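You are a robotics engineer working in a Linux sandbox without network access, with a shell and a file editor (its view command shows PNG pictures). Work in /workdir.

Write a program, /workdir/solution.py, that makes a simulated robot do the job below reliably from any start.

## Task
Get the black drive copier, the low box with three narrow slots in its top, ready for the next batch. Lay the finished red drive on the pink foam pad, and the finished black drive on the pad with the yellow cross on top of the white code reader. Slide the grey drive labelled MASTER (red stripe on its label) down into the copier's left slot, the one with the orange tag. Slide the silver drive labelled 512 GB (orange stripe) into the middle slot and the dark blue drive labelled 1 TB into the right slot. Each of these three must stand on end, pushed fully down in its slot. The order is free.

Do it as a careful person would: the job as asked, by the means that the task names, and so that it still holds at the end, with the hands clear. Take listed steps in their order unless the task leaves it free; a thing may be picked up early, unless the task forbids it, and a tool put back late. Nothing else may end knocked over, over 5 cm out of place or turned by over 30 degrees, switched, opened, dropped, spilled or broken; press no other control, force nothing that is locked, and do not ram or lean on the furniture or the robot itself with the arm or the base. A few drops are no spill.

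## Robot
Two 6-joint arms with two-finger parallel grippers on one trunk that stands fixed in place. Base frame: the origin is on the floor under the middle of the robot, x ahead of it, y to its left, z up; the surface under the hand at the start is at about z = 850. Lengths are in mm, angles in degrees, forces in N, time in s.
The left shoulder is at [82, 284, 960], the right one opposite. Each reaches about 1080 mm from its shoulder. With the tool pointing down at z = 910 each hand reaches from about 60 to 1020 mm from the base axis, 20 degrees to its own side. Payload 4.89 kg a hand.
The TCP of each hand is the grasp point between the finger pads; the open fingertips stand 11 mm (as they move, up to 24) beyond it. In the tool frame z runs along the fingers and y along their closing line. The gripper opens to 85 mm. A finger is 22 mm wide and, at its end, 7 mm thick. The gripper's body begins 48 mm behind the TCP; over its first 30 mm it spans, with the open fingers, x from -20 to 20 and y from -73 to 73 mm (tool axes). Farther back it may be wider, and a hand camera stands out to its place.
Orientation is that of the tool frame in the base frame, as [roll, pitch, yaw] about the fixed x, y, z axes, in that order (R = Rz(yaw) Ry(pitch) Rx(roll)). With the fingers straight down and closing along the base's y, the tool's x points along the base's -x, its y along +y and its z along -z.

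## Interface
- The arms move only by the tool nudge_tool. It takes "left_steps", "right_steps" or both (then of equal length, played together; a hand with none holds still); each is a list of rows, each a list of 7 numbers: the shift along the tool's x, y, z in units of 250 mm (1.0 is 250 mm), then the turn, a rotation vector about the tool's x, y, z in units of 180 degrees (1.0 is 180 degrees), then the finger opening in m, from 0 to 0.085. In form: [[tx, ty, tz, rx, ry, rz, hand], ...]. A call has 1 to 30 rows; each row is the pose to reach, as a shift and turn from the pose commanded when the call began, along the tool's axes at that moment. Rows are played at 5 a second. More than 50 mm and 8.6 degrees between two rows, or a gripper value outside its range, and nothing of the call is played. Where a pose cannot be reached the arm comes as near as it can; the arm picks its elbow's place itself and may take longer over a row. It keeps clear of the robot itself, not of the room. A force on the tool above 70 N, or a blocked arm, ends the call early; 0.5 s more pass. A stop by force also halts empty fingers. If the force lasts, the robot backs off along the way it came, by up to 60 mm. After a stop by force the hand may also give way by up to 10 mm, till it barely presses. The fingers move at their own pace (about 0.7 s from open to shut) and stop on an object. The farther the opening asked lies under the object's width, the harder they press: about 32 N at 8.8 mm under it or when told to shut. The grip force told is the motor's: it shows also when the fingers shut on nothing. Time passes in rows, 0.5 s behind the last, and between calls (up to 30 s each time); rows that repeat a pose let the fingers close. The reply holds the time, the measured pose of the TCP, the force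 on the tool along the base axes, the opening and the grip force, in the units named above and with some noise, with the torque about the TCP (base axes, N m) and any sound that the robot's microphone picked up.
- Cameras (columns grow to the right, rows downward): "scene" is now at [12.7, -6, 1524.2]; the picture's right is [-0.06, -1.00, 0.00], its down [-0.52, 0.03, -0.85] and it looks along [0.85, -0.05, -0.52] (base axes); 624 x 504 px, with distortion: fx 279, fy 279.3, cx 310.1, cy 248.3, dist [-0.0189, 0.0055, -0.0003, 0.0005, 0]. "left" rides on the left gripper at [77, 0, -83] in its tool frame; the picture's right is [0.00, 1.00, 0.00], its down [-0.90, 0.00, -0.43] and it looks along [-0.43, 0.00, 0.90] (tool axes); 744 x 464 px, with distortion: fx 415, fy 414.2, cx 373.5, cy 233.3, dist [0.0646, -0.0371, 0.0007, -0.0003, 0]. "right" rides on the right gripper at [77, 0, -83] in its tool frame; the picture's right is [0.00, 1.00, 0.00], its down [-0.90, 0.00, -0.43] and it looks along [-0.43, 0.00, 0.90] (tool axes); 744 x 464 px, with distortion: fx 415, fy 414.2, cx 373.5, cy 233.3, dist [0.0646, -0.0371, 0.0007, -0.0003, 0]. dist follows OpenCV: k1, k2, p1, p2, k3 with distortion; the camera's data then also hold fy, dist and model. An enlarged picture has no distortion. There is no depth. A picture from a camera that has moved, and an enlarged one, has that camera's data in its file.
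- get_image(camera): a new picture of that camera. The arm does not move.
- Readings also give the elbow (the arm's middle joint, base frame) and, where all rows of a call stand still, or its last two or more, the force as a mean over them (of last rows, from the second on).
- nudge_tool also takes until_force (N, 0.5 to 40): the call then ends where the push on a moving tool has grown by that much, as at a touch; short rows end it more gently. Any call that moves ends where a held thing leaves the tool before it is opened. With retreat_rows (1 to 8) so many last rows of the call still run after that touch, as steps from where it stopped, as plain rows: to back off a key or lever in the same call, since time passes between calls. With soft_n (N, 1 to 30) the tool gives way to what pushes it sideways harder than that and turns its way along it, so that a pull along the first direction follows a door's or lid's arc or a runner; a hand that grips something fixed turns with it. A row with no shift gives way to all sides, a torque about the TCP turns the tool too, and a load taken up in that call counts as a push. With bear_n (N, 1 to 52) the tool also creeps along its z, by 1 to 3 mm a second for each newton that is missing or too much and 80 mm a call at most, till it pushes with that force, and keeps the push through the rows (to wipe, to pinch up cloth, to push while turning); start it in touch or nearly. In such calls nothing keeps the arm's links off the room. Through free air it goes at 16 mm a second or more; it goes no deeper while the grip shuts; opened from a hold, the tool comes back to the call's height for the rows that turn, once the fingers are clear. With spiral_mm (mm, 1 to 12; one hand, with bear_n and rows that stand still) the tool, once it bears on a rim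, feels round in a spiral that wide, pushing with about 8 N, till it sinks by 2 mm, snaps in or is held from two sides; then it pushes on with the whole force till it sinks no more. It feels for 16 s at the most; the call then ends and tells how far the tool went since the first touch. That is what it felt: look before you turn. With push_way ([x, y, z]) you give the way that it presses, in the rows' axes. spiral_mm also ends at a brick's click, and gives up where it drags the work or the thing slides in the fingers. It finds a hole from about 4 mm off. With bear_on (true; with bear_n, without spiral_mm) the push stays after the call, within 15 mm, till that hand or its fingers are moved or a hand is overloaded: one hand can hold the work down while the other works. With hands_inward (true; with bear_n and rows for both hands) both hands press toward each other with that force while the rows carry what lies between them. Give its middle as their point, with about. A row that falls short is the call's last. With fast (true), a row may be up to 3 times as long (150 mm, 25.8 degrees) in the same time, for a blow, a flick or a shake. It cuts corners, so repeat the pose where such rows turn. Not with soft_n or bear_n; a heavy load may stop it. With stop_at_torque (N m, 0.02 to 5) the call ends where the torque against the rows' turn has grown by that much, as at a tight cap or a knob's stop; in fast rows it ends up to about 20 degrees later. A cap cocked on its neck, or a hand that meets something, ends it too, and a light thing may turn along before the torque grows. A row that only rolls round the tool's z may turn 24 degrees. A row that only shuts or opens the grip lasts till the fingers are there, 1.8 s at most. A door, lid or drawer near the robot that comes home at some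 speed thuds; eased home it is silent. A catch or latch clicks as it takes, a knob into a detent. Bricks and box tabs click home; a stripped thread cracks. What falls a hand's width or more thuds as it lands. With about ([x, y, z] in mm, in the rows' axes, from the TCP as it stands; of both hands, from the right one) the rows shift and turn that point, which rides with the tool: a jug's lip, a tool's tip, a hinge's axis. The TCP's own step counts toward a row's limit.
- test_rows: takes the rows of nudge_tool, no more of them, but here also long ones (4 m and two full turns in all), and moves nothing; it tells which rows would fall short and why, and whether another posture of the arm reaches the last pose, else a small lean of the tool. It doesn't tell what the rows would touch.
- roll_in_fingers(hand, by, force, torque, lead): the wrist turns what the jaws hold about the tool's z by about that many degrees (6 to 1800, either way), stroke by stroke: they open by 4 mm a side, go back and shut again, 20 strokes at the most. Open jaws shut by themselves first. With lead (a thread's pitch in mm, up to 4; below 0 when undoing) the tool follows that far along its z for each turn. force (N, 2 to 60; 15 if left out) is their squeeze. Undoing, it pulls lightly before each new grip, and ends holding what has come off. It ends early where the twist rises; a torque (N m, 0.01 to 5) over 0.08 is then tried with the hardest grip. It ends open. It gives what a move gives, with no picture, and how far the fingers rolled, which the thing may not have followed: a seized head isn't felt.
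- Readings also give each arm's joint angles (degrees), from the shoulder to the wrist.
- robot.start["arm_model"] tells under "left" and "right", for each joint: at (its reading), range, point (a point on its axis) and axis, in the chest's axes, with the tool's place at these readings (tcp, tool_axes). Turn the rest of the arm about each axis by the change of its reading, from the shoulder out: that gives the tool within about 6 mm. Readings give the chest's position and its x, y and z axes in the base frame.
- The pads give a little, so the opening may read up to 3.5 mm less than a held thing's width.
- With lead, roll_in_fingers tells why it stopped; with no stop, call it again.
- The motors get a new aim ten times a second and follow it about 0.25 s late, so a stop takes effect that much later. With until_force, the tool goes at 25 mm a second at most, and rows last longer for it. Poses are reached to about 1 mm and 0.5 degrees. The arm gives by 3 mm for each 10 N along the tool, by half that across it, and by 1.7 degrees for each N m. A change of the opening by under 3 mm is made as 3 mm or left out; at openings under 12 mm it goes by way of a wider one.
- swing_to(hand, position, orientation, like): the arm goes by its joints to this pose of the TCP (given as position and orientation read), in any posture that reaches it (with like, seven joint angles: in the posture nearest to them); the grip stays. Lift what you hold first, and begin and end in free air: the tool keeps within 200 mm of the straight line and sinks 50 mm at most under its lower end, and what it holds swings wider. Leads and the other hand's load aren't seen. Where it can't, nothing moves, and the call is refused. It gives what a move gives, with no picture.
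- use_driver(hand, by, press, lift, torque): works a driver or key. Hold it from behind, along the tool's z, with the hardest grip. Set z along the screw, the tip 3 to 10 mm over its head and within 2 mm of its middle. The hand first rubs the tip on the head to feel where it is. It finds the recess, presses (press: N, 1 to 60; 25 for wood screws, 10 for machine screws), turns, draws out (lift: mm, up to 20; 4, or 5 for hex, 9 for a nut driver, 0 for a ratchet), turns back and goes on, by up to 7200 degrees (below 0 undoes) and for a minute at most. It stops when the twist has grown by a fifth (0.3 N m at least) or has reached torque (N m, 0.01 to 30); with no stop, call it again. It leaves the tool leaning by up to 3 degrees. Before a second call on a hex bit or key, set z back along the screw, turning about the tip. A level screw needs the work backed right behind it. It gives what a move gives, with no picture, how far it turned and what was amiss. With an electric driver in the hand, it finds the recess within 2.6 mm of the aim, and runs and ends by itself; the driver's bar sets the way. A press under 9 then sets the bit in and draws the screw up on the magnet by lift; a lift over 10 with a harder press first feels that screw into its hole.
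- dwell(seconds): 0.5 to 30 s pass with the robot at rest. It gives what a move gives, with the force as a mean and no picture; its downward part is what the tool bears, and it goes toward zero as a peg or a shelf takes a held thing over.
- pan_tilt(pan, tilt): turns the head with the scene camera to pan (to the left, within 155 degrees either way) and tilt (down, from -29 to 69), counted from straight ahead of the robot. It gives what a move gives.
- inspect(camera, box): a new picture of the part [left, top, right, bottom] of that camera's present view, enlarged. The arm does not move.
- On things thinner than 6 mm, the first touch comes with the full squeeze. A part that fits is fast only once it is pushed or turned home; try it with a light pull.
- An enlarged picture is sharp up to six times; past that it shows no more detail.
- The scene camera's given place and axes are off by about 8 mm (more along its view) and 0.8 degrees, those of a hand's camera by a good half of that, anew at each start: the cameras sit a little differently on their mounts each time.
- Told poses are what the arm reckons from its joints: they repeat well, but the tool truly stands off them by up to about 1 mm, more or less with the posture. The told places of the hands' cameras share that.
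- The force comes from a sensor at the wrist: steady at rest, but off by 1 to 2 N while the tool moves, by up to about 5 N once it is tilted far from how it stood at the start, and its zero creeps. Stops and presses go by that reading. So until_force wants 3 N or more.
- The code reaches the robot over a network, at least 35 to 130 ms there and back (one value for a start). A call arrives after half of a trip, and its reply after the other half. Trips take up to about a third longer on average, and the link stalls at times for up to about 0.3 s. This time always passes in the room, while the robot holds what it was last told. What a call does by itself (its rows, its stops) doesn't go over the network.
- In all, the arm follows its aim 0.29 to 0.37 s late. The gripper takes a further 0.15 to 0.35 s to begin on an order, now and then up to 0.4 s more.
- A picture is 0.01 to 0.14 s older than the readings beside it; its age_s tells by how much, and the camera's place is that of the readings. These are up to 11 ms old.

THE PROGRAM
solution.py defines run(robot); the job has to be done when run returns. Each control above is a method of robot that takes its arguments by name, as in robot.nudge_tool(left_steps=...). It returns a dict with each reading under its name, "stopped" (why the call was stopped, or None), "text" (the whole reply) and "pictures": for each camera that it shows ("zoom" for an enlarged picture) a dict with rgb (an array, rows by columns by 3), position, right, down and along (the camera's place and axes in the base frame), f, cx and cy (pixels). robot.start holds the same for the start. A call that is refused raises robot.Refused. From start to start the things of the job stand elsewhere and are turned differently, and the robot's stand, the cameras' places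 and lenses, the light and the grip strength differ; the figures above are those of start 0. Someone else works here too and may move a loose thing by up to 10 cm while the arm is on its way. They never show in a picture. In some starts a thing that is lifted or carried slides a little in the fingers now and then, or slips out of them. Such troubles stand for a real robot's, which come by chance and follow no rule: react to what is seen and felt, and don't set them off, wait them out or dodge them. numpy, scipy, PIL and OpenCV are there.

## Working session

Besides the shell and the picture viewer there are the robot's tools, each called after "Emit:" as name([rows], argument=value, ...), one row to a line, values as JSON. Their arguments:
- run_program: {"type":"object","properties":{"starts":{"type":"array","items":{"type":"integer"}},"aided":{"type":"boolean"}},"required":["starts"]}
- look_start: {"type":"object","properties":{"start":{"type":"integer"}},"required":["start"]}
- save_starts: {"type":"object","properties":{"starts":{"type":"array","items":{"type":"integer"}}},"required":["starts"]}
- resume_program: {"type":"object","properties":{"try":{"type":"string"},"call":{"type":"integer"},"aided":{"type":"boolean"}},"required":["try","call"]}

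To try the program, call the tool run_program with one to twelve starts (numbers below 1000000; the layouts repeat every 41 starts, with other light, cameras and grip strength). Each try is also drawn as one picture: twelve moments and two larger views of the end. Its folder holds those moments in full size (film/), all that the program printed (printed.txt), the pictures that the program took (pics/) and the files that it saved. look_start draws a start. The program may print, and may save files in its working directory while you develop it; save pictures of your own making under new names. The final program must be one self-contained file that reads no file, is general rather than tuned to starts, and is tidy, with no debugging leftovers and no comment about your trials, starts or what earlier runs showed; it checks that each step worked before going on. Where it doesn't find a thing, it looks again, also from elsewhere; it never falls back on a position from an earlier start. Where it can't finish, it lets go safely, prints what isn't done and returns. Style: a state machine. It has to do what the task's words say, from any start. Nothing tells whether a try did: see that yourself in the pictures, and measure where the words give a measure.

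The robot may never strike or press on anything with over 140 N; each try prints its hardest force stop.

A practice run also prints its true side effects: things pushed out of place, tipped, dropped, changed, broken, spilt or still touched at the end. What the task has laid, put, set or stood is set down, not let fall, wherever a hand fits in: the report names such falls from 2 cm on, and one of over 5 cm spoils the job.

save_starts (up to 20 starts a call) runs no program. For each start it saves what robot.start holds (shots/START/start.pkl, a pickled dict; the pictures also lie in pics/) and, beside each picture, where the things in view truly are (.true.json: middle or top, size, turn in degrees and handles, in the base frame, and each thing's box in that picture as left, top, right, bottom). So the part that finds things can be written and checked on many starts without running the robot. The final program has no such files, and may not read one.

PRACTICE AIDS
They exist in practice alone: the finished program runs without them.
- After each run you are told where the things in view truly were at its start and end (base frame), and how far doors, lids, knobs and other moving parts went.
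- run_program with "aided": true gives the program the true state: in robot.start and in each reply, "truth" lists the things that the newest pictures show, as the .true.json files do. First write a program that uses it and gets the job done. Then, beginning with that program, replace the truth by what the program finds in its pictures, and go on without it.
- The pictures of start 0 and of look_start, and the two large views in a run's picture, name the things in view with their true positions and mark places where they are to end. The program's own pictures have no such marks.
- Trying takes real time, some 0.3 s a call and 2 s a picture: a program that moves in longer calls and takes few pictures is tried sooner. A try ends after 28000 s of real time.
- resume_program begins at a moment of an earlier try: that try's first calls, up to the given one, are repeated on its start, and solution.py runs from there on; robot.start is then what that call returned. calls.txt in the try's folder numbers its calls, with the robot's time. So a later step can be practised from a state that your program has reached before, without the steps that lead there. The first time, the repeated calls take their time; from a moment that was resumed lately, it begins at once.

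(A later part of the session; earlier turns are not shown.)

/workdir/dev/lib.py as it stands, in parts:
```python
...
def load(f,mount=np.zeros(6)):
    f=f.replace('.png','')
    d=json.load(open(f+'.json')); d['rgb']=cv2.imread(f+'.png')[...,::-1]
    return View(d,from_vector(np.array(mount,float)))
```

Emit:
run_program(starts=[28,29,30,31,32,33,34,35,36,37])

```text
start 28: the program ran to its end; ended at 401 s after 227 calls; force stops 0; side effects: none; picture: runs/026_start28/film.png
truly, at the start (base frame, mm): solid-state drive middle [782.0, 130.0, 935.0], turned -85.0 degrees; antistatic foam pad middle [598.0, 7.0, 863.0]; solid-state drive middle [792.0, 21.0, 935.0], turned -85.0 degrees; code reader pad top [647.0, -299.0, 912.0], turned -85.0 degrees; solid-state drive middle [514.0, 376.0, 855.0], turned 5.0 degrees; solid-state drive middle [545.0, 274.0, 855.0], turned -168.0 degrees; solid-state drive middle [555.0, 141.0, 855.0], turned 112.0 degrees; solvent dispenser middle [675.0, 361.0, 894.0], turned -85.0 degrees; drive copier mode dial middle [675.0, 153.0, 891.0], turned to -60.0 degrees (shut -60.0, open 60.0); desiccator door middle [755.0, 553.0, 1114.0], turned to 0.0 degrees (shut 0.0, open 105.0); desiccator nitrogen valve middle [736.0, 419.0, 900.0], turned to -0.0 degrees (shut 0.0, open 90.0); cleanroom wiper middle [558.0, 495.0, 853.0], its own corners [[496.0, 540.0, 851.0], [495.0, 535.0, 851.0], [500.0, 533.0, 852.0], [506.0, 538.0, 854.0]], 30% lying open; drive copier start button middle [690.0, 90.0, 896.0], slid to -0.0 (shut 0.0, open 2.0); pen middle [633.0, -95.0, 855.0], turned 1.0 degrees; drive copier power switch middle [698.0, -24.0, 885.0], turned to 7.0 degrees (shut -7.0, open 7.0);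 code reader scan button middle [575.0, -338.0, 886.0], slid to -0.0 (shut 0.0, open 2.0)
truly, at the end (base frame, mm): solid-state drive middle [601.0, 3.0, 880.0], turned 5.0 degrees; antistatic foam pad middle [599.0, 2.0, 863.0]; solid-state drive middle [648.0, -298.0, 917.0], turned -86.0 degrees; code reader pad top [647.0, -299.0, 912.0], turned -85.0 degrees; solid-state drive middle [772.0, 240.0, 940.0], turned 178.0 degrees; drive copier source slot top [772.0, 240.0, 890.0], turned -85.0 degrees; solid-state drive middle [781.0, 130.0, 940.0], turned -174.0 degrees; drive copier middle slot top [782.0, 130.0, 890.0], turned -85.0 degrees; solid-state drive middle [792.0, 21.0, 940.0], turned 6.0 degrees; code reader scan button middle [575.0, -338.0, 886.0], slid to -0.0 (shut 0.0, open 2.0); cleanroom wiper middle [558.0, 495.0, 853.0], its own corners [[496.0, 540.0, 851.0], [495.0, 535.0, 851.0], [500.0, 533.0, 852.0], [506.0, 538.0, 854.0]], 30% lying open; desiccator door middle [755.0, 553.0, 1114.0], turned to 0.0 degrees (shut 0.0, open 105.0); memory card middle [511.0, 607.0, 852.0], turned -75.0 degrees; flash drive middle [566.0, 602.0, 855.0], turned -93.0 degrees; solvent dispenser middle [675.0, 361.0, 894.0], turned -85.0 degrees; flash module middle [496.0, 706.0, 851.0], turned -80.0 degrees
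truly, parts that move: drive copier mode dial turns from -60 (shut) to 60 (open) degrees: -60 at the start, -60 to -60 on the way, -60 at the end; desiccator door turns from 0 (shut) to 105 (open) degrees: 0 at the start, 0 to 0 on the way, 0 at the end; desiccator nitrogen valve turns from 0 (shut) to 90 (open) degrees: -0 at the start, -0 to -0 on the way, -0 at the end; drive copier start button slides from 0 (shut) to 2 (open) mm: -0 at the start, -0 to -0 on the way, -0 at the end; drive copier power switch turns from -7 (shut) to 7 (open) degrees: 7 at the start, 7 to 7 on the way, 7 at the end; code reader scan button slides from 0 (shut) to 2 (open) mm: -0 at the start, -0 to -0 on the way, -0 at the end; drive copier stop button slides from 0 (shut) to 2 (open) mm: -0 at the start, -0 to -0 on the way, -0 at the end; desiccator power switch turns from -7 (shut) to 7 (open) degrees: 7 at the start, 7 to 7 on the way, 7 at the end
LAY (red): the drive left the fingers
LAY (master): the drive left the fingers
All five drives are in place.

start 29: the program ran to its end; ended at 282 s after 188 calls; force stops 0; side effects: none; picture: runs/026_start29/film.png
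truly, at the start (base frame, mm): solid-state drive middle [808.0, 142.0, 935.0], turned -85.0 degrees; antistatic foam pad middle [624.0, 20.0, 863.0]; solid-state drive middle [818.0, 32.0, 935.0], turned -85.0 degrees; code reader pad top [672.0, -287.0, 912.0], turned -85.0 degrees; solid-state drive middle [581.0, 383.0, 855.0], turned -89.0 degrees; solid-state drive middle [606.0, 229.0, 855.0], turned 91.0 degrees; solid-state drive middle [552.0, 109.0, 855.0], turned 167.0 degrees; desiccator door middle [783.0, 565.0, 1114.0], turned to 0.0 degrees (shut 0.0, open 105.0); solvent dispenser middle [702.0, 373.0, 894.0], turned -85.0 degrees; desiccator nitrogen valve middle [764.0, 431.0, 900.0], turned to -0.0 degrees (shut 0.0, open 90.0); cleanroom wiper middle [586.0, 508.0, 853.0], its own corners [[524.0, 553.0, 851.0], [523.0, 548.0, 851.0], [528.0, 546.0, 852.0], [534.0, 551.0, 854.0]], 30% lying open; pen middle [658.0, -83.0, 855.0], turned 1.0 degrees; antistatic brush middle [708.0, 530.0, 857.0], turned -82.0 degrees; drive copier power switch middle [724.0, -12.0, 885.0], turned to 7.0 degrees (shut -7.0, open 7.0); desiccator power switch middle [790.0, 536.0, 896.0], turned to 7.0 degrees (shut -7.0, open 7.0); code reader scan button middle [599.0, -326.0, 886.0], slid to -0.0 (shut 0.0, open 2.0)
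truly, at the end (base frame, mm): solid-state drive middle [623.0, 20.0, 880.0], turned 8.0 degrees; antistatic foam pad middle [624.0, 20.0, 863.0]; solid-state drive middle [673.0, -286.0, 917.0], turned -86.0 degrees; code reader pad top [672.0, -287.0, 912.0], turned -85.0 degrees; solid-state drive middle [798.0, 251.0, 940.0], turned 5.0 degrees; drive copier source slot top [798.0, 252.0, 890.0], turned -85.0 degrees; solid-state drive middle [809.0, 141.0, 940.0], turned -174.0 degrees; drive copier middle slot top [808.0, 142.0, 890.0], turned -85.0 degrees; solid-state drive middle [819.0, 32.0, 940.0], turned -79.0 degrees; code reader scan button middle [599.0, -326.0, 886.0], slid to -0.0 (shut 0.0, open 2.0); cleanroom wiper middle [586.0, 508.0, 853.0], its own corners [[524.0, 553.0, 851.0], [523.0, 548.0, 851.0], [528.0, 546.0, 852.0], [534.0, 551.0, 854.0]], 30% lying open; memory card middle [539.0, 620.0, 852.0], turned -75.0 degrees; desiccator door middle [783.0, 565.0, 1114.0], turned to 0.0 degrees (shut 0.0, open 105.0); flash drive middle [595.0, 615.0, 855.0], turned -93.0 degrees
truly, parts that move: desiccator door turns from 0 (shut) to 105 (open) degrees: 0 at the start, 0 to 0 on the way, 0 at the end; desiccator nitrogen valve turns from 0 (shut) to 90 (open) degrees: -0 at the start, -0 to -0 on the way, -0 at the end; drive copier power switch turns from -7 (shut) to 7 (open) degrees: 7 at the start, 7 to 7 on the way, 7 at the end; desiccator power switch turns from -7 (shut) to 7 (open) degrees: 7 at the start, 7 to 7 on the way, 7 at the end; code reader scan button slides from 0 (shut) to 2 (open) mm: -0 at the start, -0 to -0 on the way, -0 at the end; drive copier stop button slides from 0 (shut) to 2 (open) mm: -0 at the start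, -0 to -0 on the way, -0 at the end; drive copier start button slides from 0 (shut) to 2 (open) mm: -0 at the start, -0 to -0 on the way, -0 at the end; drive copier mode dial turns from -60 (shut) to 60 (open) degrees: -60 at the start, -60 to -60 on the way, -60 at the end
All five drives are in place.

start 30: the program ran to its end; ended at 306 s after 189 calls; force stops 0; side effects: none; picture: runs/026_start30/film.png
truly, at the start (base frame, mm): solid-state drive middle [836.0, 167.0, 935.0], turned -85.0 degrees; antistatic foam pad middle [650.0, 46.0, 863.0]; solid-state drive middle [844.0, 57.0, 935.0], turned -85.0 degrees; code reader pad top [694.0, -261.0, 912.0], turned -85.0 degrees; solid-state drive middle [615.0, 400.0, 855.0], turned -114.0 degrees; solid-state drive middle [632.0, 271.0, 855.0], turned 4.0 degrees; solid-state drive middle [602.0, 156.0, 855.0], turned 44.0 degrees; desiccator door middle [815.0, 590.0, 1114.0], turned to 0.0 degrees (shut 0.0, open 105.0); solvent dispenser middle [732.0, 399.0, 894.0], turned -85.0 degrees; desiccator nitrogen valve middle [794.0, 456.0, 900.0], turned to -0.0 degrees (shut 0.0, open 90.0); cleanroom wiper middle [617.0, 535.0, 853.0], its own corners [[556.0, 581.0, 851.0], [555.0, 575.0, 851.0], [560.0, 574.0, 852.0], [566.0, 578.0, 854.0]], 30% lying open; antistatic brush middle [739.0, 556.0, 857.0], turned -82.0 degrees; desiccator power switch middle [821.0, 561.0, 896.0], turned to 7.0 degrees (shut -7.0, open 7.0); flash drive middle [627.0, 641.0, 855.0], turned -93.0 degrees; memory card middle [572.0, 647.0, 852.0], turned -75.0 degrees; pen middle [683.0, -56.0, 855.0], turned 1.0 degrees
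truly, at the end (base frame, mm): solid-state drive middle [650.0, 48.0, 880.0], turned 6.0 degrees; antistatic foam pad middle [650.0, 46.0, 863.0]; solid-state drive middle [690.0, -259.0, 917.0], turned 5.0 degrees; code reader pad top [694.0, -261.0, 912.0], turned -85.0 degrees; solid-state drive middle [827.0, 276.0, 940.0], turned -49.0 degrees; drive copier source slot top [827.0, 276.0, 890.0], turned -85.0 degrees; solid-state drive middle [836.0, 167.0, 940.0], turned -176.0 degrees; drive copier middle slot top [836.0, 167.0, 890.0], turned -85.0 degrees; solid-state drive middle [843.0, 56.0, 940.0], turned 100.0 degrees; cleanroom wiper middle [617.0, 535.0, 853.0], its own corners [[556.0, 581.0, 851.0], [555.0, 575.0, 851.0], [560.0, 574.0, 852.0], [566.0, 578.0, 854.0]], 30% lying open; code reader scan button middle [621.0, -299.0, 886.0], slid to -0.0 (shut 0.0, open 2.0); memory card middle [572.0, 647.0, 852.0], turned -75.0 degrees
truly, parts that move: desiccator door turns from 0 (shut) to 105 (open) degrees: 0 at the start, 0 to 0 on the way, 0 at the end; desiccator nitrogen valve turns from 0 (shut) to 90 (open) degrees: -0 at the start, -0 to -0 on the way, -0 at the end; desiccator power switch turns from -7 (shut) to 7 (open) degrees: 7 at the start, 7 to 7 on the way, 7 at the end; code reader scan button slides from 0 (shut) to 2 (open) mm: -0 at the start, -0 to -0 on the way, -0 at the end; drive copier power switch turns from -7 (shut) to 7 (open) degrees: 7 at the start, 7 to 7 on the way, 7 at the end; drive copier stop button slides from 0 (shut) to 2 (open) mm: -0 at the start, -0 to -0 on the way, -0 at the end; drive copier start button slides from 0 (shut) to 2 (open) mm: -0 at the start, -0 to -0 on the way, -0 at the end; drive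 copier mode dial turns from -60 (shut) to 60 (open) degrees: -60 at the start, -60 to -60 on the way, -60 at the end
All five drives are in place.

start 31: the program ran to its end; ended at 392 s after 232 calls; force stops 0; side effects: none; picture: runs/026_start31/film.png
truly, at the start (base frame, mm): solid-state drive middle [785.0, 36.0, 935.0], turned -97.0 degrees; antistatic foam pad middle [579.0, -45.0, 863.0]; solid-state drive middle [772.0, -73.0, 935.0], turned -97.0 degrees; code reader pad top [563.0, -355.0, 912.0], turned -97.0 degrees; solid-state drive middle [627.0, 299.0, 855.0], turned -157.0 degrees; solid-state drive middle [620.0, 142.0, 855.0], turned -5.0 degrees; solid-state drive middle [579.0, 37.0, 855.0], turned -8.0 degrees; solvent dispenser middle [729.0, 285.0, 894.0], turned -97.0 degrees; pen middle [592.0, -152.0, 855.0], turned -11.0 degrees; drive copier power switch middle [671.0, -97.0, 885.0], turned to 7.0 degrees (shut -7.0, open 7.0); cleanroom wiper middle [642.0, 440.0, 853.0], its own corners [[592.0, 497.0, 851.0], [589.0, 492.0, 851.0], [594.0, 490.0, 852.0], [601.0, 493.0, 854.0]], 30% lying open; drive copier mode dial middle [686.0, 81.0, 891.0], turned to -60.0 degrees (shut -60.0, open 60.0); drive copier stop button middle [681.0, -25.0, 896.0], slid to -0.0 (shut 0.0, open 2.0); code reader scan button middle [484.0, -378.0, 886.0], slid to -0.0 (shut 0.0, open 2.0); desiccator door middle [847.0, 455.0, 1114.0], turned to 0.0 degrees (shut 0.0, open 105.0); drive copier start button middle [686.0, 17.0, 896.0], slid to -0.0 (shut 0.0, open 2.0)
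truly, at the end (base frame, mm): solid-state drive middle [595.0, -69.0, 880.0], turned 5.0 degrees; antistatic foam pad middle [596.0, -69.0, 863.0]; solid-state drive middle [563.0, -356.0, 917.0], turned -7.0 degrees; code reader pad top [563.0, -355.0, 912.0], turned -97.0 degrees; solid-state drive middle [799.0, 146.0, 940.0], turned 173.0 degrees; solid-state drive middle [785.0, 36.0, 940.0], turned -7.0 degrees; solid-state drive middle [772.0, -72.0, 940.0], turned -9.0 degrees; code reader scan button middle [484.0, -378.0, 886.0], slid to -0.0 (shut 0.0, open 2.0); memory card middle [620.0, 559.0, 852.0], turned -87.0 degrees; cleanroom wiper middle [642.0, 440.0, 853.0], its own corners [[592.0, 497.0, 851.0], [589.0, 492.0, 851.0], [594.0, 490.0, 852.0], [601.0, 493.0, 854.0]], 30% lying open
truly, parts that move: drive copier power switch turns from -7 (shut) to 7 (open) degrees: 7 at the start, 7 to 7 on the way, 7 at the end; drive copier mode dial turns from -60 (shut) to 60 (open) degrees: -60 at the start, -60 to -60 on the way, -60 at the end; drive copier stop button slides from 0 (shut) to 2 (open) mm: -0 at the start, -0 to -0 on the way, -0 at the end; code reader scan button slides from 0 (shut) to 2 (open) mm: -0 at the start, -0 to -0 on the way, -0 at the end; desiccator door turns from 0 (shut) to 105 (open) degrees: 0 at the start, 0 to 0 on the way, 0 at the end; drive copier start button slides from 0 (shut) to 2 (open) mm: -0 at the start, -0 to -0 on the way, -0 at the end; desiccator nitrogen valve turns from 0 (shut) to 90 (open) degrees: -0 at the start, -0 to -0 on the way, -0 at the end; desiccator power switch turns from -7 (shut) to 7 (open) degrees: 7 at the start, 7 to 7 on the way, 7 at the end
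LAY (silver): the drive left the fingers
All five drives are in place.

start 32: the program ran to its end; ended at 257 s after 156 calls; force stops 0; side effects: none; picture: runs/026_start32/film.png
truly, at the start (base frame, mm): solid-state drive middle [827.0, 41.0, 935.0], turned -90.0 degrees; antistatic foam pad middle [633.0, -65.0, 863.0]; solid-state drive middle [828.0, -69.0, 935.0], turned -90.0 degrees; code reader pad top [653.0, -374.0, 912.0], turned -90.0 degrees; solid-state drive middle [570.0, 297.0, 855.0], turned -155.0 degrees; solid-state drive middle [581.0, 168.0, 855.0], turned -176.0 degrees; solid-state drive middle [613.0, 68.0, 855.0], turned -16.0 degrees; pen middle [658.0, -169.0, 855.0], turned -4.0 degrees; solvent dispenser middle [742.0, 281.0, 894.0], turned -90.0 degrees; drive copier mode dial middle [723.0, 74.0, 891.0], turned to -60.0 degrees (shut -60.0, open 60.0); drive copier power switch middle [730.0, -105.0, 885.0], turned to 7.0 degrees (shut -7.0, open 7.0); code reader scan button middle [578.0, -407.0, 886.0], slid to -0.0 (shut 0.0, open 2.0); drive copier stop button middle [732.0, -32.0, 896.0], slid to -0.0 (shut 0.0, open 2.0); drive copier start button middle [731.0, 9.0, 896.0], slid to -0.0 (shut 0.0, open 2.0); cleanroom wiper middle [637.0, 425.0, 853.0], its own corners [[581.0, 476.0, 851.0], [579.0, 470.0, 851.0], [583.0, 468.0, 852.0], [590.0, 472.0, 854.0]], 30% lying open; desiccator nitrogen valve middle [808.0, 332.0, 900.0], turned to -0.0 degrees (shut 0.0, open 90.0)
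truly, at the end (base frame, mm): solid-state drive middle [632.0, -64.0, 880.0], turned 2.0 degrees; antistatic foam pad middle [633.0, -64.0, 863.0]; solid-state drive middle [655.0, -374.0, 917.0], turned -91.0 degrees; code reader pad top [653.0, -374.0, 912.0], turned -90.0 degrees; solid-state drive middle [827.0, 151.0, 940.0], turned -173.0 degrees; drive copier source slot top [827.0, 151.0, 890.0], turned -90.0 degrees; solid-state drive middle [829.0, 41.0, 940.0], turned -179.0 degrees; drive copier middle slot top [827.0, 41.0, 890.0], turned -90.0 degrees; solid-state drive middle [828.0, -69.0, 940.0], turned -179.0 degrees; code reader scan button middle [578.0, -407.0, 886.0], slid to -0.0 (shut 0.0, open 2.0); memory card middle [601.0, 540.0, 852.0], turned -80.0 degrees; cleanroom wiper middle [637.0, 425.0, 853.0], its own corners [[581.0, 476.0, 851.0], [579.0, 470.0, 851.0], [583.0, 468.0, 852.0], [590.0, 472.0, 854.0]], 30% lying open; flash drive middle [656.0, 531.0, 855.0], turned -98.0 degrees
truly, parts that move: drive copier mode dial turns from -60 (shut) to 60 (open) degrees: -60 at the start, -60 to -60 on the way, -60 at the end; drive copier power switch turns from -7 (shut) to 7 (open) degrees: 7 at the start, 7 to 7 on the way, 7 at the end; code reader scan button slides from 0 (shut) to 2 (open) mm: -0 at the start, -0 to -0 on the way, -0 at the end; drive copier stop button slides from 0 (shut) to 2 (open) mm: -0 at the start, -0 to -0 on the way, -0 at the end; drive copier start button slides from 0 (shut) to 2 (open) mm: -0 at the start, -0 to -0 on the way, -0 at the end; desiccator nitrogen valve turns from 0 (shut) to 90 (open) degrees: -0 at the start, -0 to -0 on the way, -0 at the end; desiccator power switch turns from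 -7 (shut) to 7 (open) degrees: 7 at the start, 7 to 7 on the way, 7 at the end; desiccator door turns from 0 (shut) to 105 (open) degrees: 0 at the start, 0 to 0 on the way, 0 at the end
All five drives are in place.

start 33: the program ran to its end; ended at 394 s after 216 calls; force stops 0; side effects: none; picture: runs/026_start33/film.png
truly, at the start (base frame, mm): solid-state drive middle [798.0, 138.0, 935.0], turned -85.0 degrees; antistatic foam pad middle [613.0, 16.0, 863.0]; solid-state drive middle [808.0, 29.0, 935.0], turned -85.0 degrees; code reader pad top [661.0, -291.0, 912.0], turned -85.0 degrees; solid-state drive middle [583.0, 345.0, 855.0], turned 7.0 degrees; solid-state drive middle [549.0, 236.0, 855.0], turned 107.0 degrees; solid-state drive middle [602.0, 136.0, 855.0], turned 5.0 degrees; pen middle [647.0, -86.0, 855.0], turned 1.0 degrees; drive copier power switch middle [713.0, -16.0, 885.0], turned to 7.0 degrees (shut -7.0, open 7.0); drive copier stop button middle [709.0, 57.0, 896.0], slid to -0.0 (shut 0.0, open 2.0); code reader scan button middle [588.0, -329.0, 886.0], slid to -0.0 (shut 0.0, open 2.0); drive copier start button middle [705.0, 99.0, 896.0], slid to -0.0 (shut 0.0, open 2.0); solvent dispenser middle [692.0, 370.0, 894.0], turned -85.0 degrees; drive copier mode dial middle [691.0, 162.0, 891.0], turned to -60.0 degrees (shut -60.0, open 60.0); cleanroom wiper middle [575.0, 504.0, 853.0], its own corners [[514.0, 550.0, 851.0], [513.0, 544.0, 851.0], [518.0, 543.0, 852.0], [524.0, 547.0, 854.0]], 30% lying open; desiccator door middle [773.0, 561.0, 1114.0], turned to 0.0 degrees (shut 0.0, open 105.0)
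truly, at the end (base frame, mm): solid-state drive middle [613.0, 16.0, 880.0], turned 7.0 degrees; antistatic foam pad middle [613.0, 16.0, 863.0]; solid-state drive middle [664.0, -292.0, 917.0], turned -86.0 degrees; code reader pad top [661.0, -291.0, 912.0], turned -85.0 degrees; solid-state drive middle [788.0, 248.0, 940.0], turned 6.0 degrees; drive copier source slot top [788.0, 248.0, 890.0], turned -85.0 degrees; solid-state drive middle [798.0, 138.0, 940.0], turned 7.0 degrees; drive copier middle slot top [798.0, 138.0, 890.0], turned -85.0 degrees; solid-state drive middle [807.0, 29.0, 940.0], turned 6.0 degrees; code reader scan button middle [588.0, -329.0, 886.0], slid to -0.0 (shut 0.0, open 2.0); cleanroom wiper middle [575.0, 504.0, 853.0], its own corners [[514.0, 550.0, 851.0], [513.0, 544.0, 851.0], [518.0, 543.0, 852.0], [524.0, 547.0, 854.0]], 30% lying open; memory card middle [529.0, 616.0, 852.0], turned -75.0 degrees; desiccator door middle [773.0, 561.0, 1114.0], turned to 0.0 degrees (shut 0.0, open 105.0); flash drive middle [585.0, 611.0, 855.0], turned -93.0 degrees; solvent dispenser middle [692.0, 370.0, 894.0], turned -85.0 degrees
truly, parts that move: drive copier power switch turns from -7 (shut) to 7 (open) degrees: 7 at the start, 7 to 7 on the way, 7 at the end; drive copier stop button slides from 0 (shut) to 2 (open) mm: -0 at the start, -0 to -0 on the way, -0 at the end; code reader scan button slides from 0 (shut) to 2 (open) mm: -0 at the start, -0 to -0 on the way, -0 at the end; drive copier start button slides from 0 (shut) to 2 (open) mm: -0 at the start, -0 to -0 on the way, -0 at the end; drive copier mode dial turns from -60 (shut) to 60 (open) degrees: -60 at the start, -60 to -60 on the way, -60 at the end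; desiccator door turns from 0 (shut) to 105 (open) degrees: 0 at the start, 0 to 0 on the way, 0 at the end; desiccator nitrogen valve turns from 0 (shut) to 90 (open) degrees: -0 at the start, -0 to -0 on the way, -0 at the end; desiccator power switch turns from -7 (shut) to 7 (open) degrees: 7 at the start, 7 to 7 on the way, 7 at the end
LAY (blue): the drive left the fingers
LAY (blue): the drive left the fingers
LAY (master): the drive left the fingers
All five drives are in place.

start 34: the program ran to its end; ended at 295 s after 193 calls; force stops 0; side effects: none; picture: runs/026_start34/film.png
truly, at the start (base frame, mm): solid-state drive middle [756.0, 165.0, 935.0], turned -85.0 degrees; antistatic foam pad middle [571.0, 44.0, 863.0]; solid-state drive middle [765.0, 55.0, 935.0], turned -85.0 degrees; code reader pad top [616.0, -263.0, 912.0], turned -85.0 degrees; solid-state drive middle [561.0, 402.0, 855.0], turned -85.0 degrees; solid-state drive middle [552.0, 269.0, 855.0], turned 4.0 degrees; solid-state drive middle [581.0, 152.0, 855.0], turned 145.0 degrees; desiccator door middle [735.0, 588.0, 1114.0], turned to 0.0 degrees (shut 0.0, open 105.0); solvent dispenser middle [652.0, 397.0, 894.0], turned -85.0 degrees; desiccator nitrogen valve middle [714.0, 454.0, 900.0], turned to -0.0 degrees (shut 0.0, open 90.0); cleanroom wiper middle [537.0, 533.0, 853.0], its own corners [[476.0, 579.0, 851.0], [475.0, 573.0, 851.0], [480.0, 572.0, 852.0], [486.0, 576.0, 854.0]], 30% lying open; antistatic brush middle [659.0, 554.0, 857.0], turned -82.0 degrees; pen middle [604.0, -58.0, 855.0], turned 1.0 degrees; desiccator power switch middle [741.0, 559.0, 896.0], turned to 7.0 degrees (shut -7.0, open 7.0); drive copier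 power switch middle [670.0, 12.0, 885.0], turned to 7.0 degrees (shut -7.0, open 7.0); code reader scan button middle [543.0, -301.0, 886.0], slid to -0.0 (shut 0.0, open 2.0)
truly, at the end (base frame, mm): solid-state drive middle [570.0, 44.0, 880.0], turned 7.0 degrees; antistatic foam pad middle [571.0, 44.0, 863.0]; solid-state drive middle [614.0, -261.0, 917.0], turned 4.0 degrees; code reader pad top [616.0, -263.0, 912.0], turned -85.0 degrees; solid-state drive middle [747.0, 274.0, 940.0], turned 4.0 degrees; drive copier source slot top [747.0, 274.0, 890.0], turned -85.0 degrees; solid-state drive middle [756.0, 165.0, 940.0], turned -67.0 degrees; drive copier middle slot top [756.0, 165.0, 890.0], turned -85.0 degrees; solid-state drive middle [765.0, 55.0, 940.0], turned 4.0 degrees; desiccator door middle [735.0, 588.0, 1114.0], turned to 0.0 degrees (shut 0.0, open 105.0); cleanroom wiper middle [537.0, 533.0, 853.0], its own corners [[476.0, 579.0, 851.0], [475.0, 573.0, 851.0], [480.0, 572.0, 852.0], [486.0, 576.0, 854.0]], 30% lying open; code reader scan button middle [543.0, -301.0, 886.0], slid to -0.0 (shut 0.0, open 2.0); memory card middle [491.0, 645.0, 852.0], turned -75.0 degrees; solvent dispenser middle [652.0, 397.0, 894.0], turned -85.0 degrees; flash drive middle [547.0, 639.0, 855.0], turned -93.0 degrees; desiccator nitrogen valve middle [714.0, 454.0, 900.0], turned to -0.0 degrees (shut 0.0, open 90.0)
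truly, parts that move: desiccator door turns from 0 (shut) to 105 (open) degrees: 0 at the start, 0 to 0 on the way, 0 at the end; desiccator nitrogen valve turns from 0 (shut) to 90 (open) degrees: -0 at the start, -0 to -0 on the way, -0 at the end; desiccator power switch turns from -7 (shut) to 7 (open) degrees: 7 at the start, 7 to 7 on the way, 7 at the end; drive copier power switch turns from -7 (shut) to 7 (open) degrees: 7 at the start, 7 to 7 on the way, 7 at the end; code reader scan button slides from 0 (shut) to 2 (open) mm: -0 at the start, -0 to -0 on the way, -0 at the end; drive copier stop button slides from 0 (shut) to 2 (open) mm: -0 at the start, -0 to -0 on the way, -0 at the end; drive copier start button slides from 0 (shut) to 2 (open) mm: -0 at the start, -0 to -0 on the way, -0 at the end; drive copier mode dial turns from -60 (shut) to 60 (open) degrees: -60 at the start, -60 to -60 on the way, -60 at the end
All five drives are in place.

start 35: the program ran to its end; ended at 335 s after 202 calls; force stops 0; side effects: none; picture: runs/026_start35/film.png
truly, at the start (base frame, mm): solid-state drive middle [768.0, -1.0, 935.0], turned -95.0 degrees; antistatic foam pad middle [565.0, -90.0, 863.0]; solid-state drive middle [759.0, -111.0, 935.0], turned -95.0 degrees; code reader pad top [560.0, -401.0, 912.0], turned -95.0 degrees; solid-state drive middle [590.0, 277.0, 855.0], turned -178.0 degrees; solid-state drive middle [517.0, 136.0, 855.0], turned 91.0 degrees; solid-state drive middle [574.0, 29.0, 855.0], turned -5.0 degrees; pen middle [581.0, -197.0, 855.0], turned -9.0 degrees; solvent dispenser middle [702.0, 245.0, 894.0], turned -95.0 degrees; drive copier power switch middle [658.0, -139.0,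 885.0], turned to 7.0 degrees (shut -7.0, open 7.0); drive copier stop button middle [666.0, -66.0, 896.0], slid to -0.0 (shut 0.0, open 2.0); cleanroom wiper middle [610.0, 397.0, 853.0], its own corners [[558.0, 452.0, 851.0], [556.0, 447.0, 851.0], [560.0, 445.0, 852.0], [567.0, 448.0, 854.0]], 30% lying open; drive copier start button middle [670.0, -25.0, 896.0], slid to -0.0 (shut 0.0, open 2.0); desiccator nitrogen valve middle [773.0, 291.0, 900.0], turned to -0.0 degrees (shut 0.0, open 90.0); drive copier mode dial middle [667.0, 40.0, 891.0], turned to -60.0 degrees (shut -60.0, open 60.0); desiccator door middle [815.0, 420.0, 1114.0], turned to 0.0 degrees (shut 0.0, open 105.0)
truly, at the end (base frame, mm): solid-state drive middle [564.0, -90.0, 880.0], turned -2.0 degrees; antistatic foam pad middle [565.0, -90.0, 863.0]; solid-state drive middle [559.0, -398.0, 917.0], turned -95.0 degrees; code reader pad top [560.0, -401.0, 912.0], turned -95.0 degrees; solid-state drive middle [777.0, 108.0, 940.0], turned -5.0 degrees; drive copier source slot top [776.0, 108.0, 890.0], turned -95.0 degrees; solid-state drive middle [768.0, -2.0, 940.0], turned -5.0 degrees; drive copier middle slot top [768.0, -1.0, 890.0], turned -95.0 degrees; solid-state drive middle [759.0, -111.0, 940.0], turned -4.0 degrees; code reader scan button middle [482.0, -427.0, 886.0], slid to -0.0 (shut 0.0, open 2.0); memory card middle [584.0, 515.0, 852.0], turned -85.0 degrees; cleanroom wiper middle [610.0, 397.0, 853.0], its own corners [[558.0, 452.0, 851.0], [556.0, 447.0, 851.0], [560.0, 445.0, 852.0], [567.0, 448.0, 854.0]], 30% lying open; flash drive middle [638.0, 501.0, 855.0], turned -103.0 degrees; flash module middle [587.0, 615.0, 851.0], turned -90.0 degrees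; desiccator door middle [815.0, 420.0, 1114.0], turned to 0.0 degrees (shut 0.0, open 105.0)
truly, parts that move: drive copier power switch turns from -7 (shut) to 7 (open) degrees: 7 at the start, 7 to 7 on the way, 7 at the end; drive copier stop button slides from 0 (shut) to 2 (open) mm: -0 at the start, -0 to -0 on the way, -0 at the end; drive copier start button slides from 0 (shut) to 2 (open) mm: -0 at the start, -0 to -0 on the way, -0 at the end; desiccator nitrogen valve turns from 0 (shut) to 90 (open) degrees: -0 at the start, -0 to -0 on the way, -0 at the end; drive copier mode dial turns from -60 (shut) to 60 (open) degrees: -60 at the start, -60 to -60 on the way, -60 at the end; desiccator door turns from 0 (shut) to 105 (open) degrees: 0 at the start, 0 to 0 on the way, 0 at the end; code reader scan button slides from 0 (shut) to 2 (open) mm: -0 at the start, -0 to -0 on the way, -0 at the end; desiccator power switch turns from -7 (shut) to 7 (open) degrees: 7 at the start, 7 to 7 on the way, 7 at the end
LAY (red): the drive left the fingers
All five drives are in place.

start 36: the program ran to its end; ended at 308 s after 191 calls; force stops 0; side effects: none; picture: runs/026_start36/film.png
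truly, at the start (base frame, mm): solid-state drive middle [860.0, 73.0, 935.0], turned -93.0 degrees; antistatic foam pad middle [659.0, -22.0, 863.0]; solid-state drive middle [854.0, -37.0, 935.0], turned -93.0 degrees; code reader pad top [663.0, -332.0, 912.0], turned -93.0 degrees; solid-state drive middle [659.0, 339.0, 855.0], turned 102.0 degrees; solid-state drive middle [671.0, 203.0, 855.0], turned -4.0 degrees; solid-state drive middle [687.0, 111.0, 855.0], turned 0.0 degrees; code reader scan button middle [586.0, -361.0, 886.0], slid to -0.0 (shut 0.0, open 2.0); pen middle [679.0, -128.0, 855.0], turned -7.0 degrees; drive copier power switch middle [754.0, -67.0, 885.0], turned to 7.0 degrees (shut -7.0, open 7.0); drive copier stop button middle [760.0, 5.0, 896.0], slid to -0.0 (shut 0.0, open 2.0); cleanroom wiper middle [691.0, 467.0, 853.0], its own corners [[637.0, 520.0, 851.0], [635.0, 515.0, 851.0], [639.0, 513.0, 852.0], [646.0, 517.0, 854.0]], 30% lying open; solvent dispenser middle [787.0, 317.0, 894.0], turned -93.0 degrees; drive copier mode dial middle [757.0, 111.0, 891.0], turned to -60.0 degrees (shut -60.0, open 60.0)
truly, at the end (base frame, mm): solid-state drive middle [660.0, -22.0, 880.0], turned -1.0 degrees; antistatic foam pad middle [659.0, -22.0, 863.0]; solid-state drive middle [663.0, -331.0, 917.0], turned -3.0 degrees; code reader pad top [663.0, -332.0, 912.0], turned -93.0 degrees; solid-state drive middle [865.0, 182.0, 940.0], turned 176.0 degrees; drive copier source slot top [865.0, 183.0, 890.0], turned -93.0 degrees; solid-state drive middle [860.0, 72.0, 940.0], turned 177.0 degrees; drive copier middle slot top [860.0, 73.0, 890.0], turned -93.0 degrees; solid-state drive middle [854.0, -35.0, 940.0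], turned 177.0 degrees; code reader scan button middle [586.0, -361.0, 886.0], slid to -0.0 (shut 0.0, open 2.0)
truly, parts that move: code reader scan button slides from 0 (shut) to 2 (open) mm: -0 at the start, -0 to -0 on the way, -0 at the end; drive copier power switch turns from -7 (shut) to 7 (open) degrees: 7 at the start, 7 to 7 on the way, 7 at the end; drive copier stop button slides from 0 (shut) to 2 (open) mm: -0 at the start, -0 to -0 on the way, -0 at the end; drive copier mode dial turns from -60 (shut) to 60 (open) degrees: -60 at the start, -60 to -60 on the way, -60 at the end; drive copier start button slides from 0 (shut) to 2 (open) mm: -0 at the start, -0 to -0 on the way, -0 at the end; desiccator nitrogen valve turns from 0 (shut) to 90 (open) degrees: -0 at the start, -0 to -0 on the way, -0 at the end; desiccator power switch turns from -7 (shut) to 7 (open) degrees: 7 at the start, 7 to 7 on the way, 7 at the end; test bench cards drawer slides from 0 (shut) to 380 (open) mm: 0 at the start, 0 to 0 on the way, 0 at the end
All five drives are in place.

start 37: the program ran to its end; ended at 303 s after 191 calls; force stops 0; side effects: none; picture: runs/026_start37/film.png
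truly, at the start (base frame, mm): solid-state drive middle [790.0, 116.0, 935.0], turned -85.0 degrees; antistatic foam pad middle [605.0, -7.0, 863.0]; solid-state drive middle [800.0, 6.0, 935.0], turned -85.0 degrees; code reader pad top [653.0, -314.0, 912.0], turned -85.0 degrees; solid-state drive middle [506.0, 337.0, 855.0], turned 93.0 degrees; solid-state drive middle [585.0, 217.0, 855.0], turned 4.0 degrees; solid-state drive middle [534.0, 105.0, 855.0], turned -92.0 degrees; code reader scan button middle [581.0, -352.0, 886.0], slid to -0.0 (shut 0.0, open 2.0); pen middle [640.0, -109.0, 855.0], turned 1.0 degrees; desiccator door middle [764.0, 538.0, 1114.0], turned to 0.0 degrees (shut 0.0, open 105.0); solvent dispenser middle [683.0, 347.0, 894.0], turned -85.0 degrees; drive copier power switch middle [705.0, -38.0, 885.0], turned to 7.0 degrees (shut -7.0, open 7.0); desiccator nitrogen valve middle [745.0, 404.0, 900.0], turned to -0.0 degrees (shut 0.0, open 90.0); drive copier mode dial middle [683.0, 139.0, 891.0], turned to -60.0 degrees (shut -60.0, open 60.0); cleanroom wiper middle [566.0, 482.0, 853.0], its own corners [[505.0, 527.0, 851.0], [504.0, 521.0, 851.0], [509.0, 520.0, 852.0], [515.0, 524.0, 854.0]], 30% lying open; drive copier stop button middle [701.0, 35.0, 896.0], slid to -0.0 (shut 0.0, open 2.0)
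truly, at the end (base frame, mm): solid-state drive middle [605.0, -6.0, 880.0], turned 7.0 degrees; antistatic foam pad middle [605.0, -7.0, 863.0]; solid-state drive middle [652.0, -309.0, 917.0], turned -85.0 degrees; code reader pad top [653.0, -314.0, 912.0], turned -85.0 degrees; solid-state drive middle [780.0, 226.0, 940.0], turned 2.0 degrees; drive copier source slot top [780.0, 225.0, 890.0], turned -85.0 degrees; solid-state drive middle [789.0, 116.0, 940.0], turned -176.0 degrees; drive copier middle slot top [790.0, 116.0, 890.0], turned -85.0 degrees; solid-state drive middle [800.0, 6.0, 940.0], turned 2.0 degrees; code reader scan button middle [581.0, -352.0, 886.0], slid to -0.0 (shut 0.0, open 2.0); cleanroom wiper middle [566.0, 482.0, 853.0], its own corners [[505.0, 527.0, 851.0], [504.0, 521.0, 851.0], [509.0, 520.0, 852.0], [515.0, 524.0, 854.0]], 30% lying open; memory card middle [520.0, 593.0, 852.0], turned -75.0 degrees; desiccator door middle [764.0, 538.0, 1114.0], turned to 0.0 degrees (shut 0.0, open 105.0); flash drive middle [575.0, 588.0, 855.0], turned -93.0 degrees; flash module middle [506.0, 692.0, 851.0], turned -80.0 degrees; solvent dispenser middle [683.0, 347.0, 894.0], turned -85.0 degrees
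truly, parts that move: code reader scan button slides from 0 (shut) to 2 (open) mm: -0 at the start, -0 to -0 on the way, -0 at the end; desiccator door turns from 0 (shut) to 105 (open) degrees: 0 at the start, 0 to 0 on the way, 0 at the end; drive copier power switch turns from -7 (shut) to 7 (open) degrees: 7 at the start, 7 to 7 on the way, 7 at the end; desiccator nitrogen valve turns from 0 (shut) to 90 (open) degrees: -0 at the start, -0 to -0 on the way, -0 at the end; drive copier mode dial turns from -60 (shut) to 60 (open) degrees: -60 at the start, -60 to -60 on the way, -60 at the end; drive copier stop button slides from 0 (shut) to 2 (open) mm: -0 at the start, -0 to -0 on the way, -0 at the end; drive copier start button slides from 0 (shut) to 2 (open) mm: -0 at the start, -0 to -0 on the way, -0 at the end; desiccator power switch turns from -7 (shut) to 7 (open) degrees: 7 at the start, 7 to 7 on the way, 7 at the end
All five drives are in place.
```

```bash
cd /workdir && python3 - <<'E'
import cv2,glob,numpy as np
rows=[]
for s in range(28,38):
    z=sorted(glob.glob(f'runs/026_start{s}/pics/*_zoom.png'))[-5:]
    ims=[]
    for k in (4,2,3,0,1):   # left slot, middle, right, foam, reader
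        im=cv2.imread(z[k]); h,w=im.shape[:2]
        ims.append(cv2.resize(im[int(h*.28):int(h*.72),int(w*.3):int(w*.7)],(150,132),interpolation=cv2.INTER_AREA))
    r=np.hstack(ims+[np.full((132,10,3),255,np.uint8)]); cv2.putText(r,str(s),(2,14),0,.5,(0,255,255),1); rows.append(r)
cv2.imwrite('/tmp/end.png',np.hstack([np.vstack(rows[:5]),np.vstack(rows[5:])]))
E
ls runs/026_start31/film; grep -n "left the tool" runs/026_start31/calls.txt | cut -c1-160; ls runs/026_start31/pics | grep zoom.png | tr '\n' ' '
```

```text
00_0s.png
01_24s.png
02_46s.png
03_71s.png
04_88s.png
05_114s.png
06_142s.png
07_189s.png
08_222s.png
09_277s.png
10_323s.png
11_392s.png
006_zoom.png 007_zoom.png 008_zoom.png 009_zoom.png 088_zoom.png 089_zoom.png 237_zoom.png 238_zoom.png 239_zoom.png 240_zoom.png 241_zoom.png 242_zoom.png 243_zoom.png 265_zoom.png 266_zoom.png 267_zoom.png 268_zoom.png 269_zoom.png 
```

View /tmp/end.png

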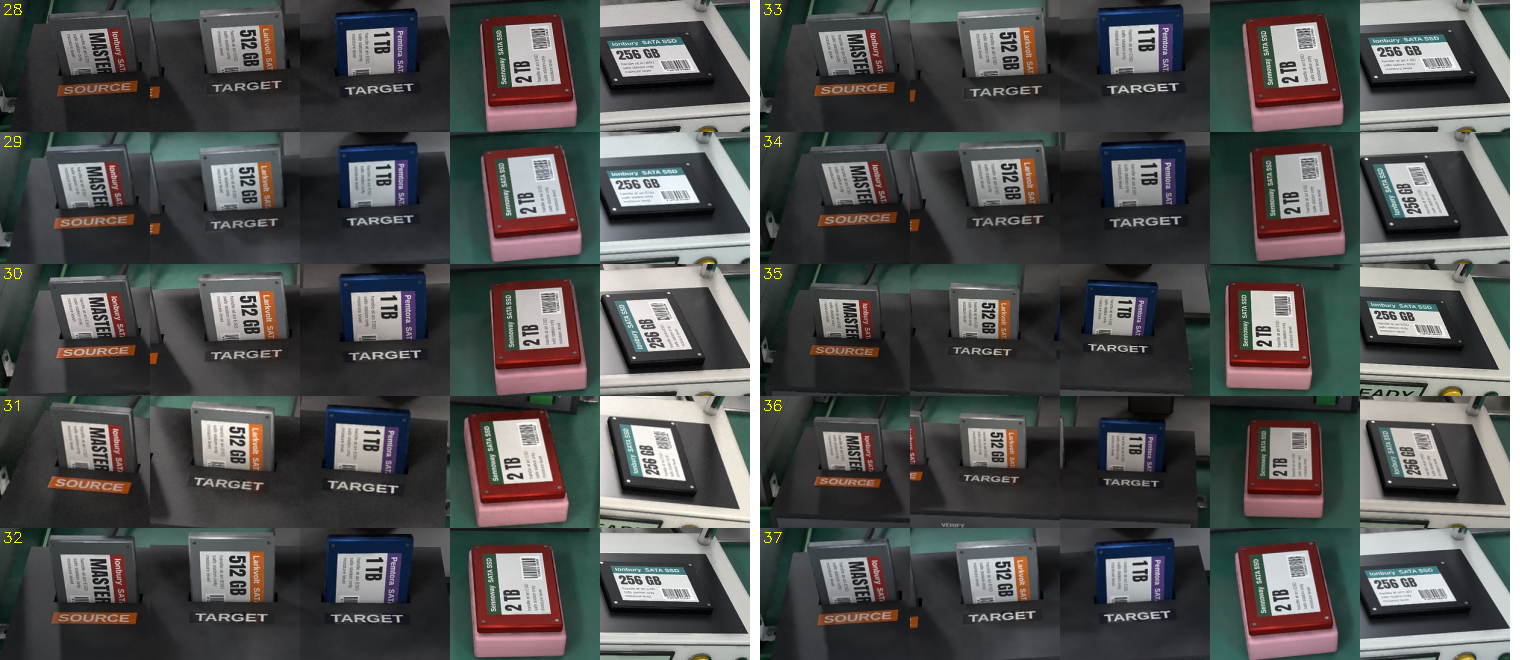

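```bash
cd /workdir && md5sum solution.py && python3 - <<'E'
import cv2,numpy as np
ims=[]
for n in ('009','088','237','265'):
    im=cv2.resize(cv2.imread(f'runs/026_start31/pics/{n}_zoom.png'),(380,307),interpolation=cv2.INTER_AREA)
    cv2.putText(im,n,(3,15),0,.55,(0,255,255),1); ims.append(im)
cv2.imwrite('/tmp/s31.png',np.hstack(ims))
E
```

```text
c4e9432a54d99ca555689aad36d4f8a9  solution.py
```

View /tmp/s31.png

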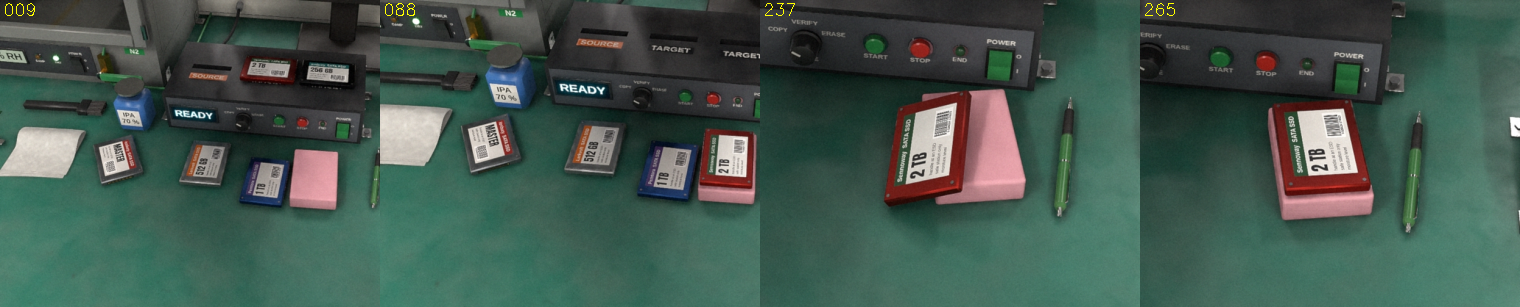

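```bash
cd /workdir && python3 - <<'E'
import json,glob,os
for f in sorted(glob.glob('runs/026_start31/pics/*_left.json')):
    n=int(os.path.basename(f)[:3])
    if 128<=n<=172:
        d=json.load(open(f)); print(n,[round(x) for x in d['position']],[round(x,2) for x in d['along']],end=' | ')
E
echo; sed -n '100,104p' runs/026_start31/calls.txt | cut -c1-200
```

```text
132 [626, 56, 996] [0.94, -0.11, -0.32] | 139 [653, 54, 1076] [0.8, -0.1, -0.59] | 142 [576, 38, 1044] [0.19, -0.0, -0.98] | 144 [580, 38, 1008] [-0.09, 0.02, -1.0] | 150 [580, 37, 991] [-0.1, 0.02, -1.0] | 152 [457, 76, 992] [0.1, -0.01, -1.0] | 158 [472, 74, 1016] [0.09, -0.01, -1.0] | 160 [454, 76, 1044] [0.19, -0.0, -0.98] | 162 [481, 73, 1017] [-0.33, 0.04, -0.94] | 168 [482, 74, 1001] [-0.33, 0.04, -0.94] | 170 [645, -59, 1030] [0.94, -0.11, -0.33] | 172 [645, -56, 1020] [0.93, -0.12, -0.33] | 
100 184.2 s get_image
101 185.6 s nudge_tool
102 188.6 s nudge_tool
103 188.6 s get_image
104 192.2 s nudge_tool
```

```bash
cd /workdir && python3 - <<'E'
import cv2,numpy as np
ims=[]
for n in (142,144,150,152):
    im=cv2.resize(cv2.imread(f'runs/026_start31/pics/{n}_left.png'),(500,312),interpolation=cv2.INTER_AREA)
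    cv2.putText(im,str(n),(3,15),0,.55,(0,255,255),1); ims.append(im)
for f in ('07_189s','08_222s'):
    im=cv2.imread(f'runs/026_start31/film/{f}.png')
    im=cv2.resize(im,(500,312),interpolation=cv2.INTER_AREA); cv2.putText(im,f,(3,15),0,.55,(0,255,255),1); ims.append(im)
cv2.imwrite('/tmp/s31.png',np.vstack([np.hstack(ims[:3]),np.hstack(ims[3:])]))
E
```

```text
(no output)
```

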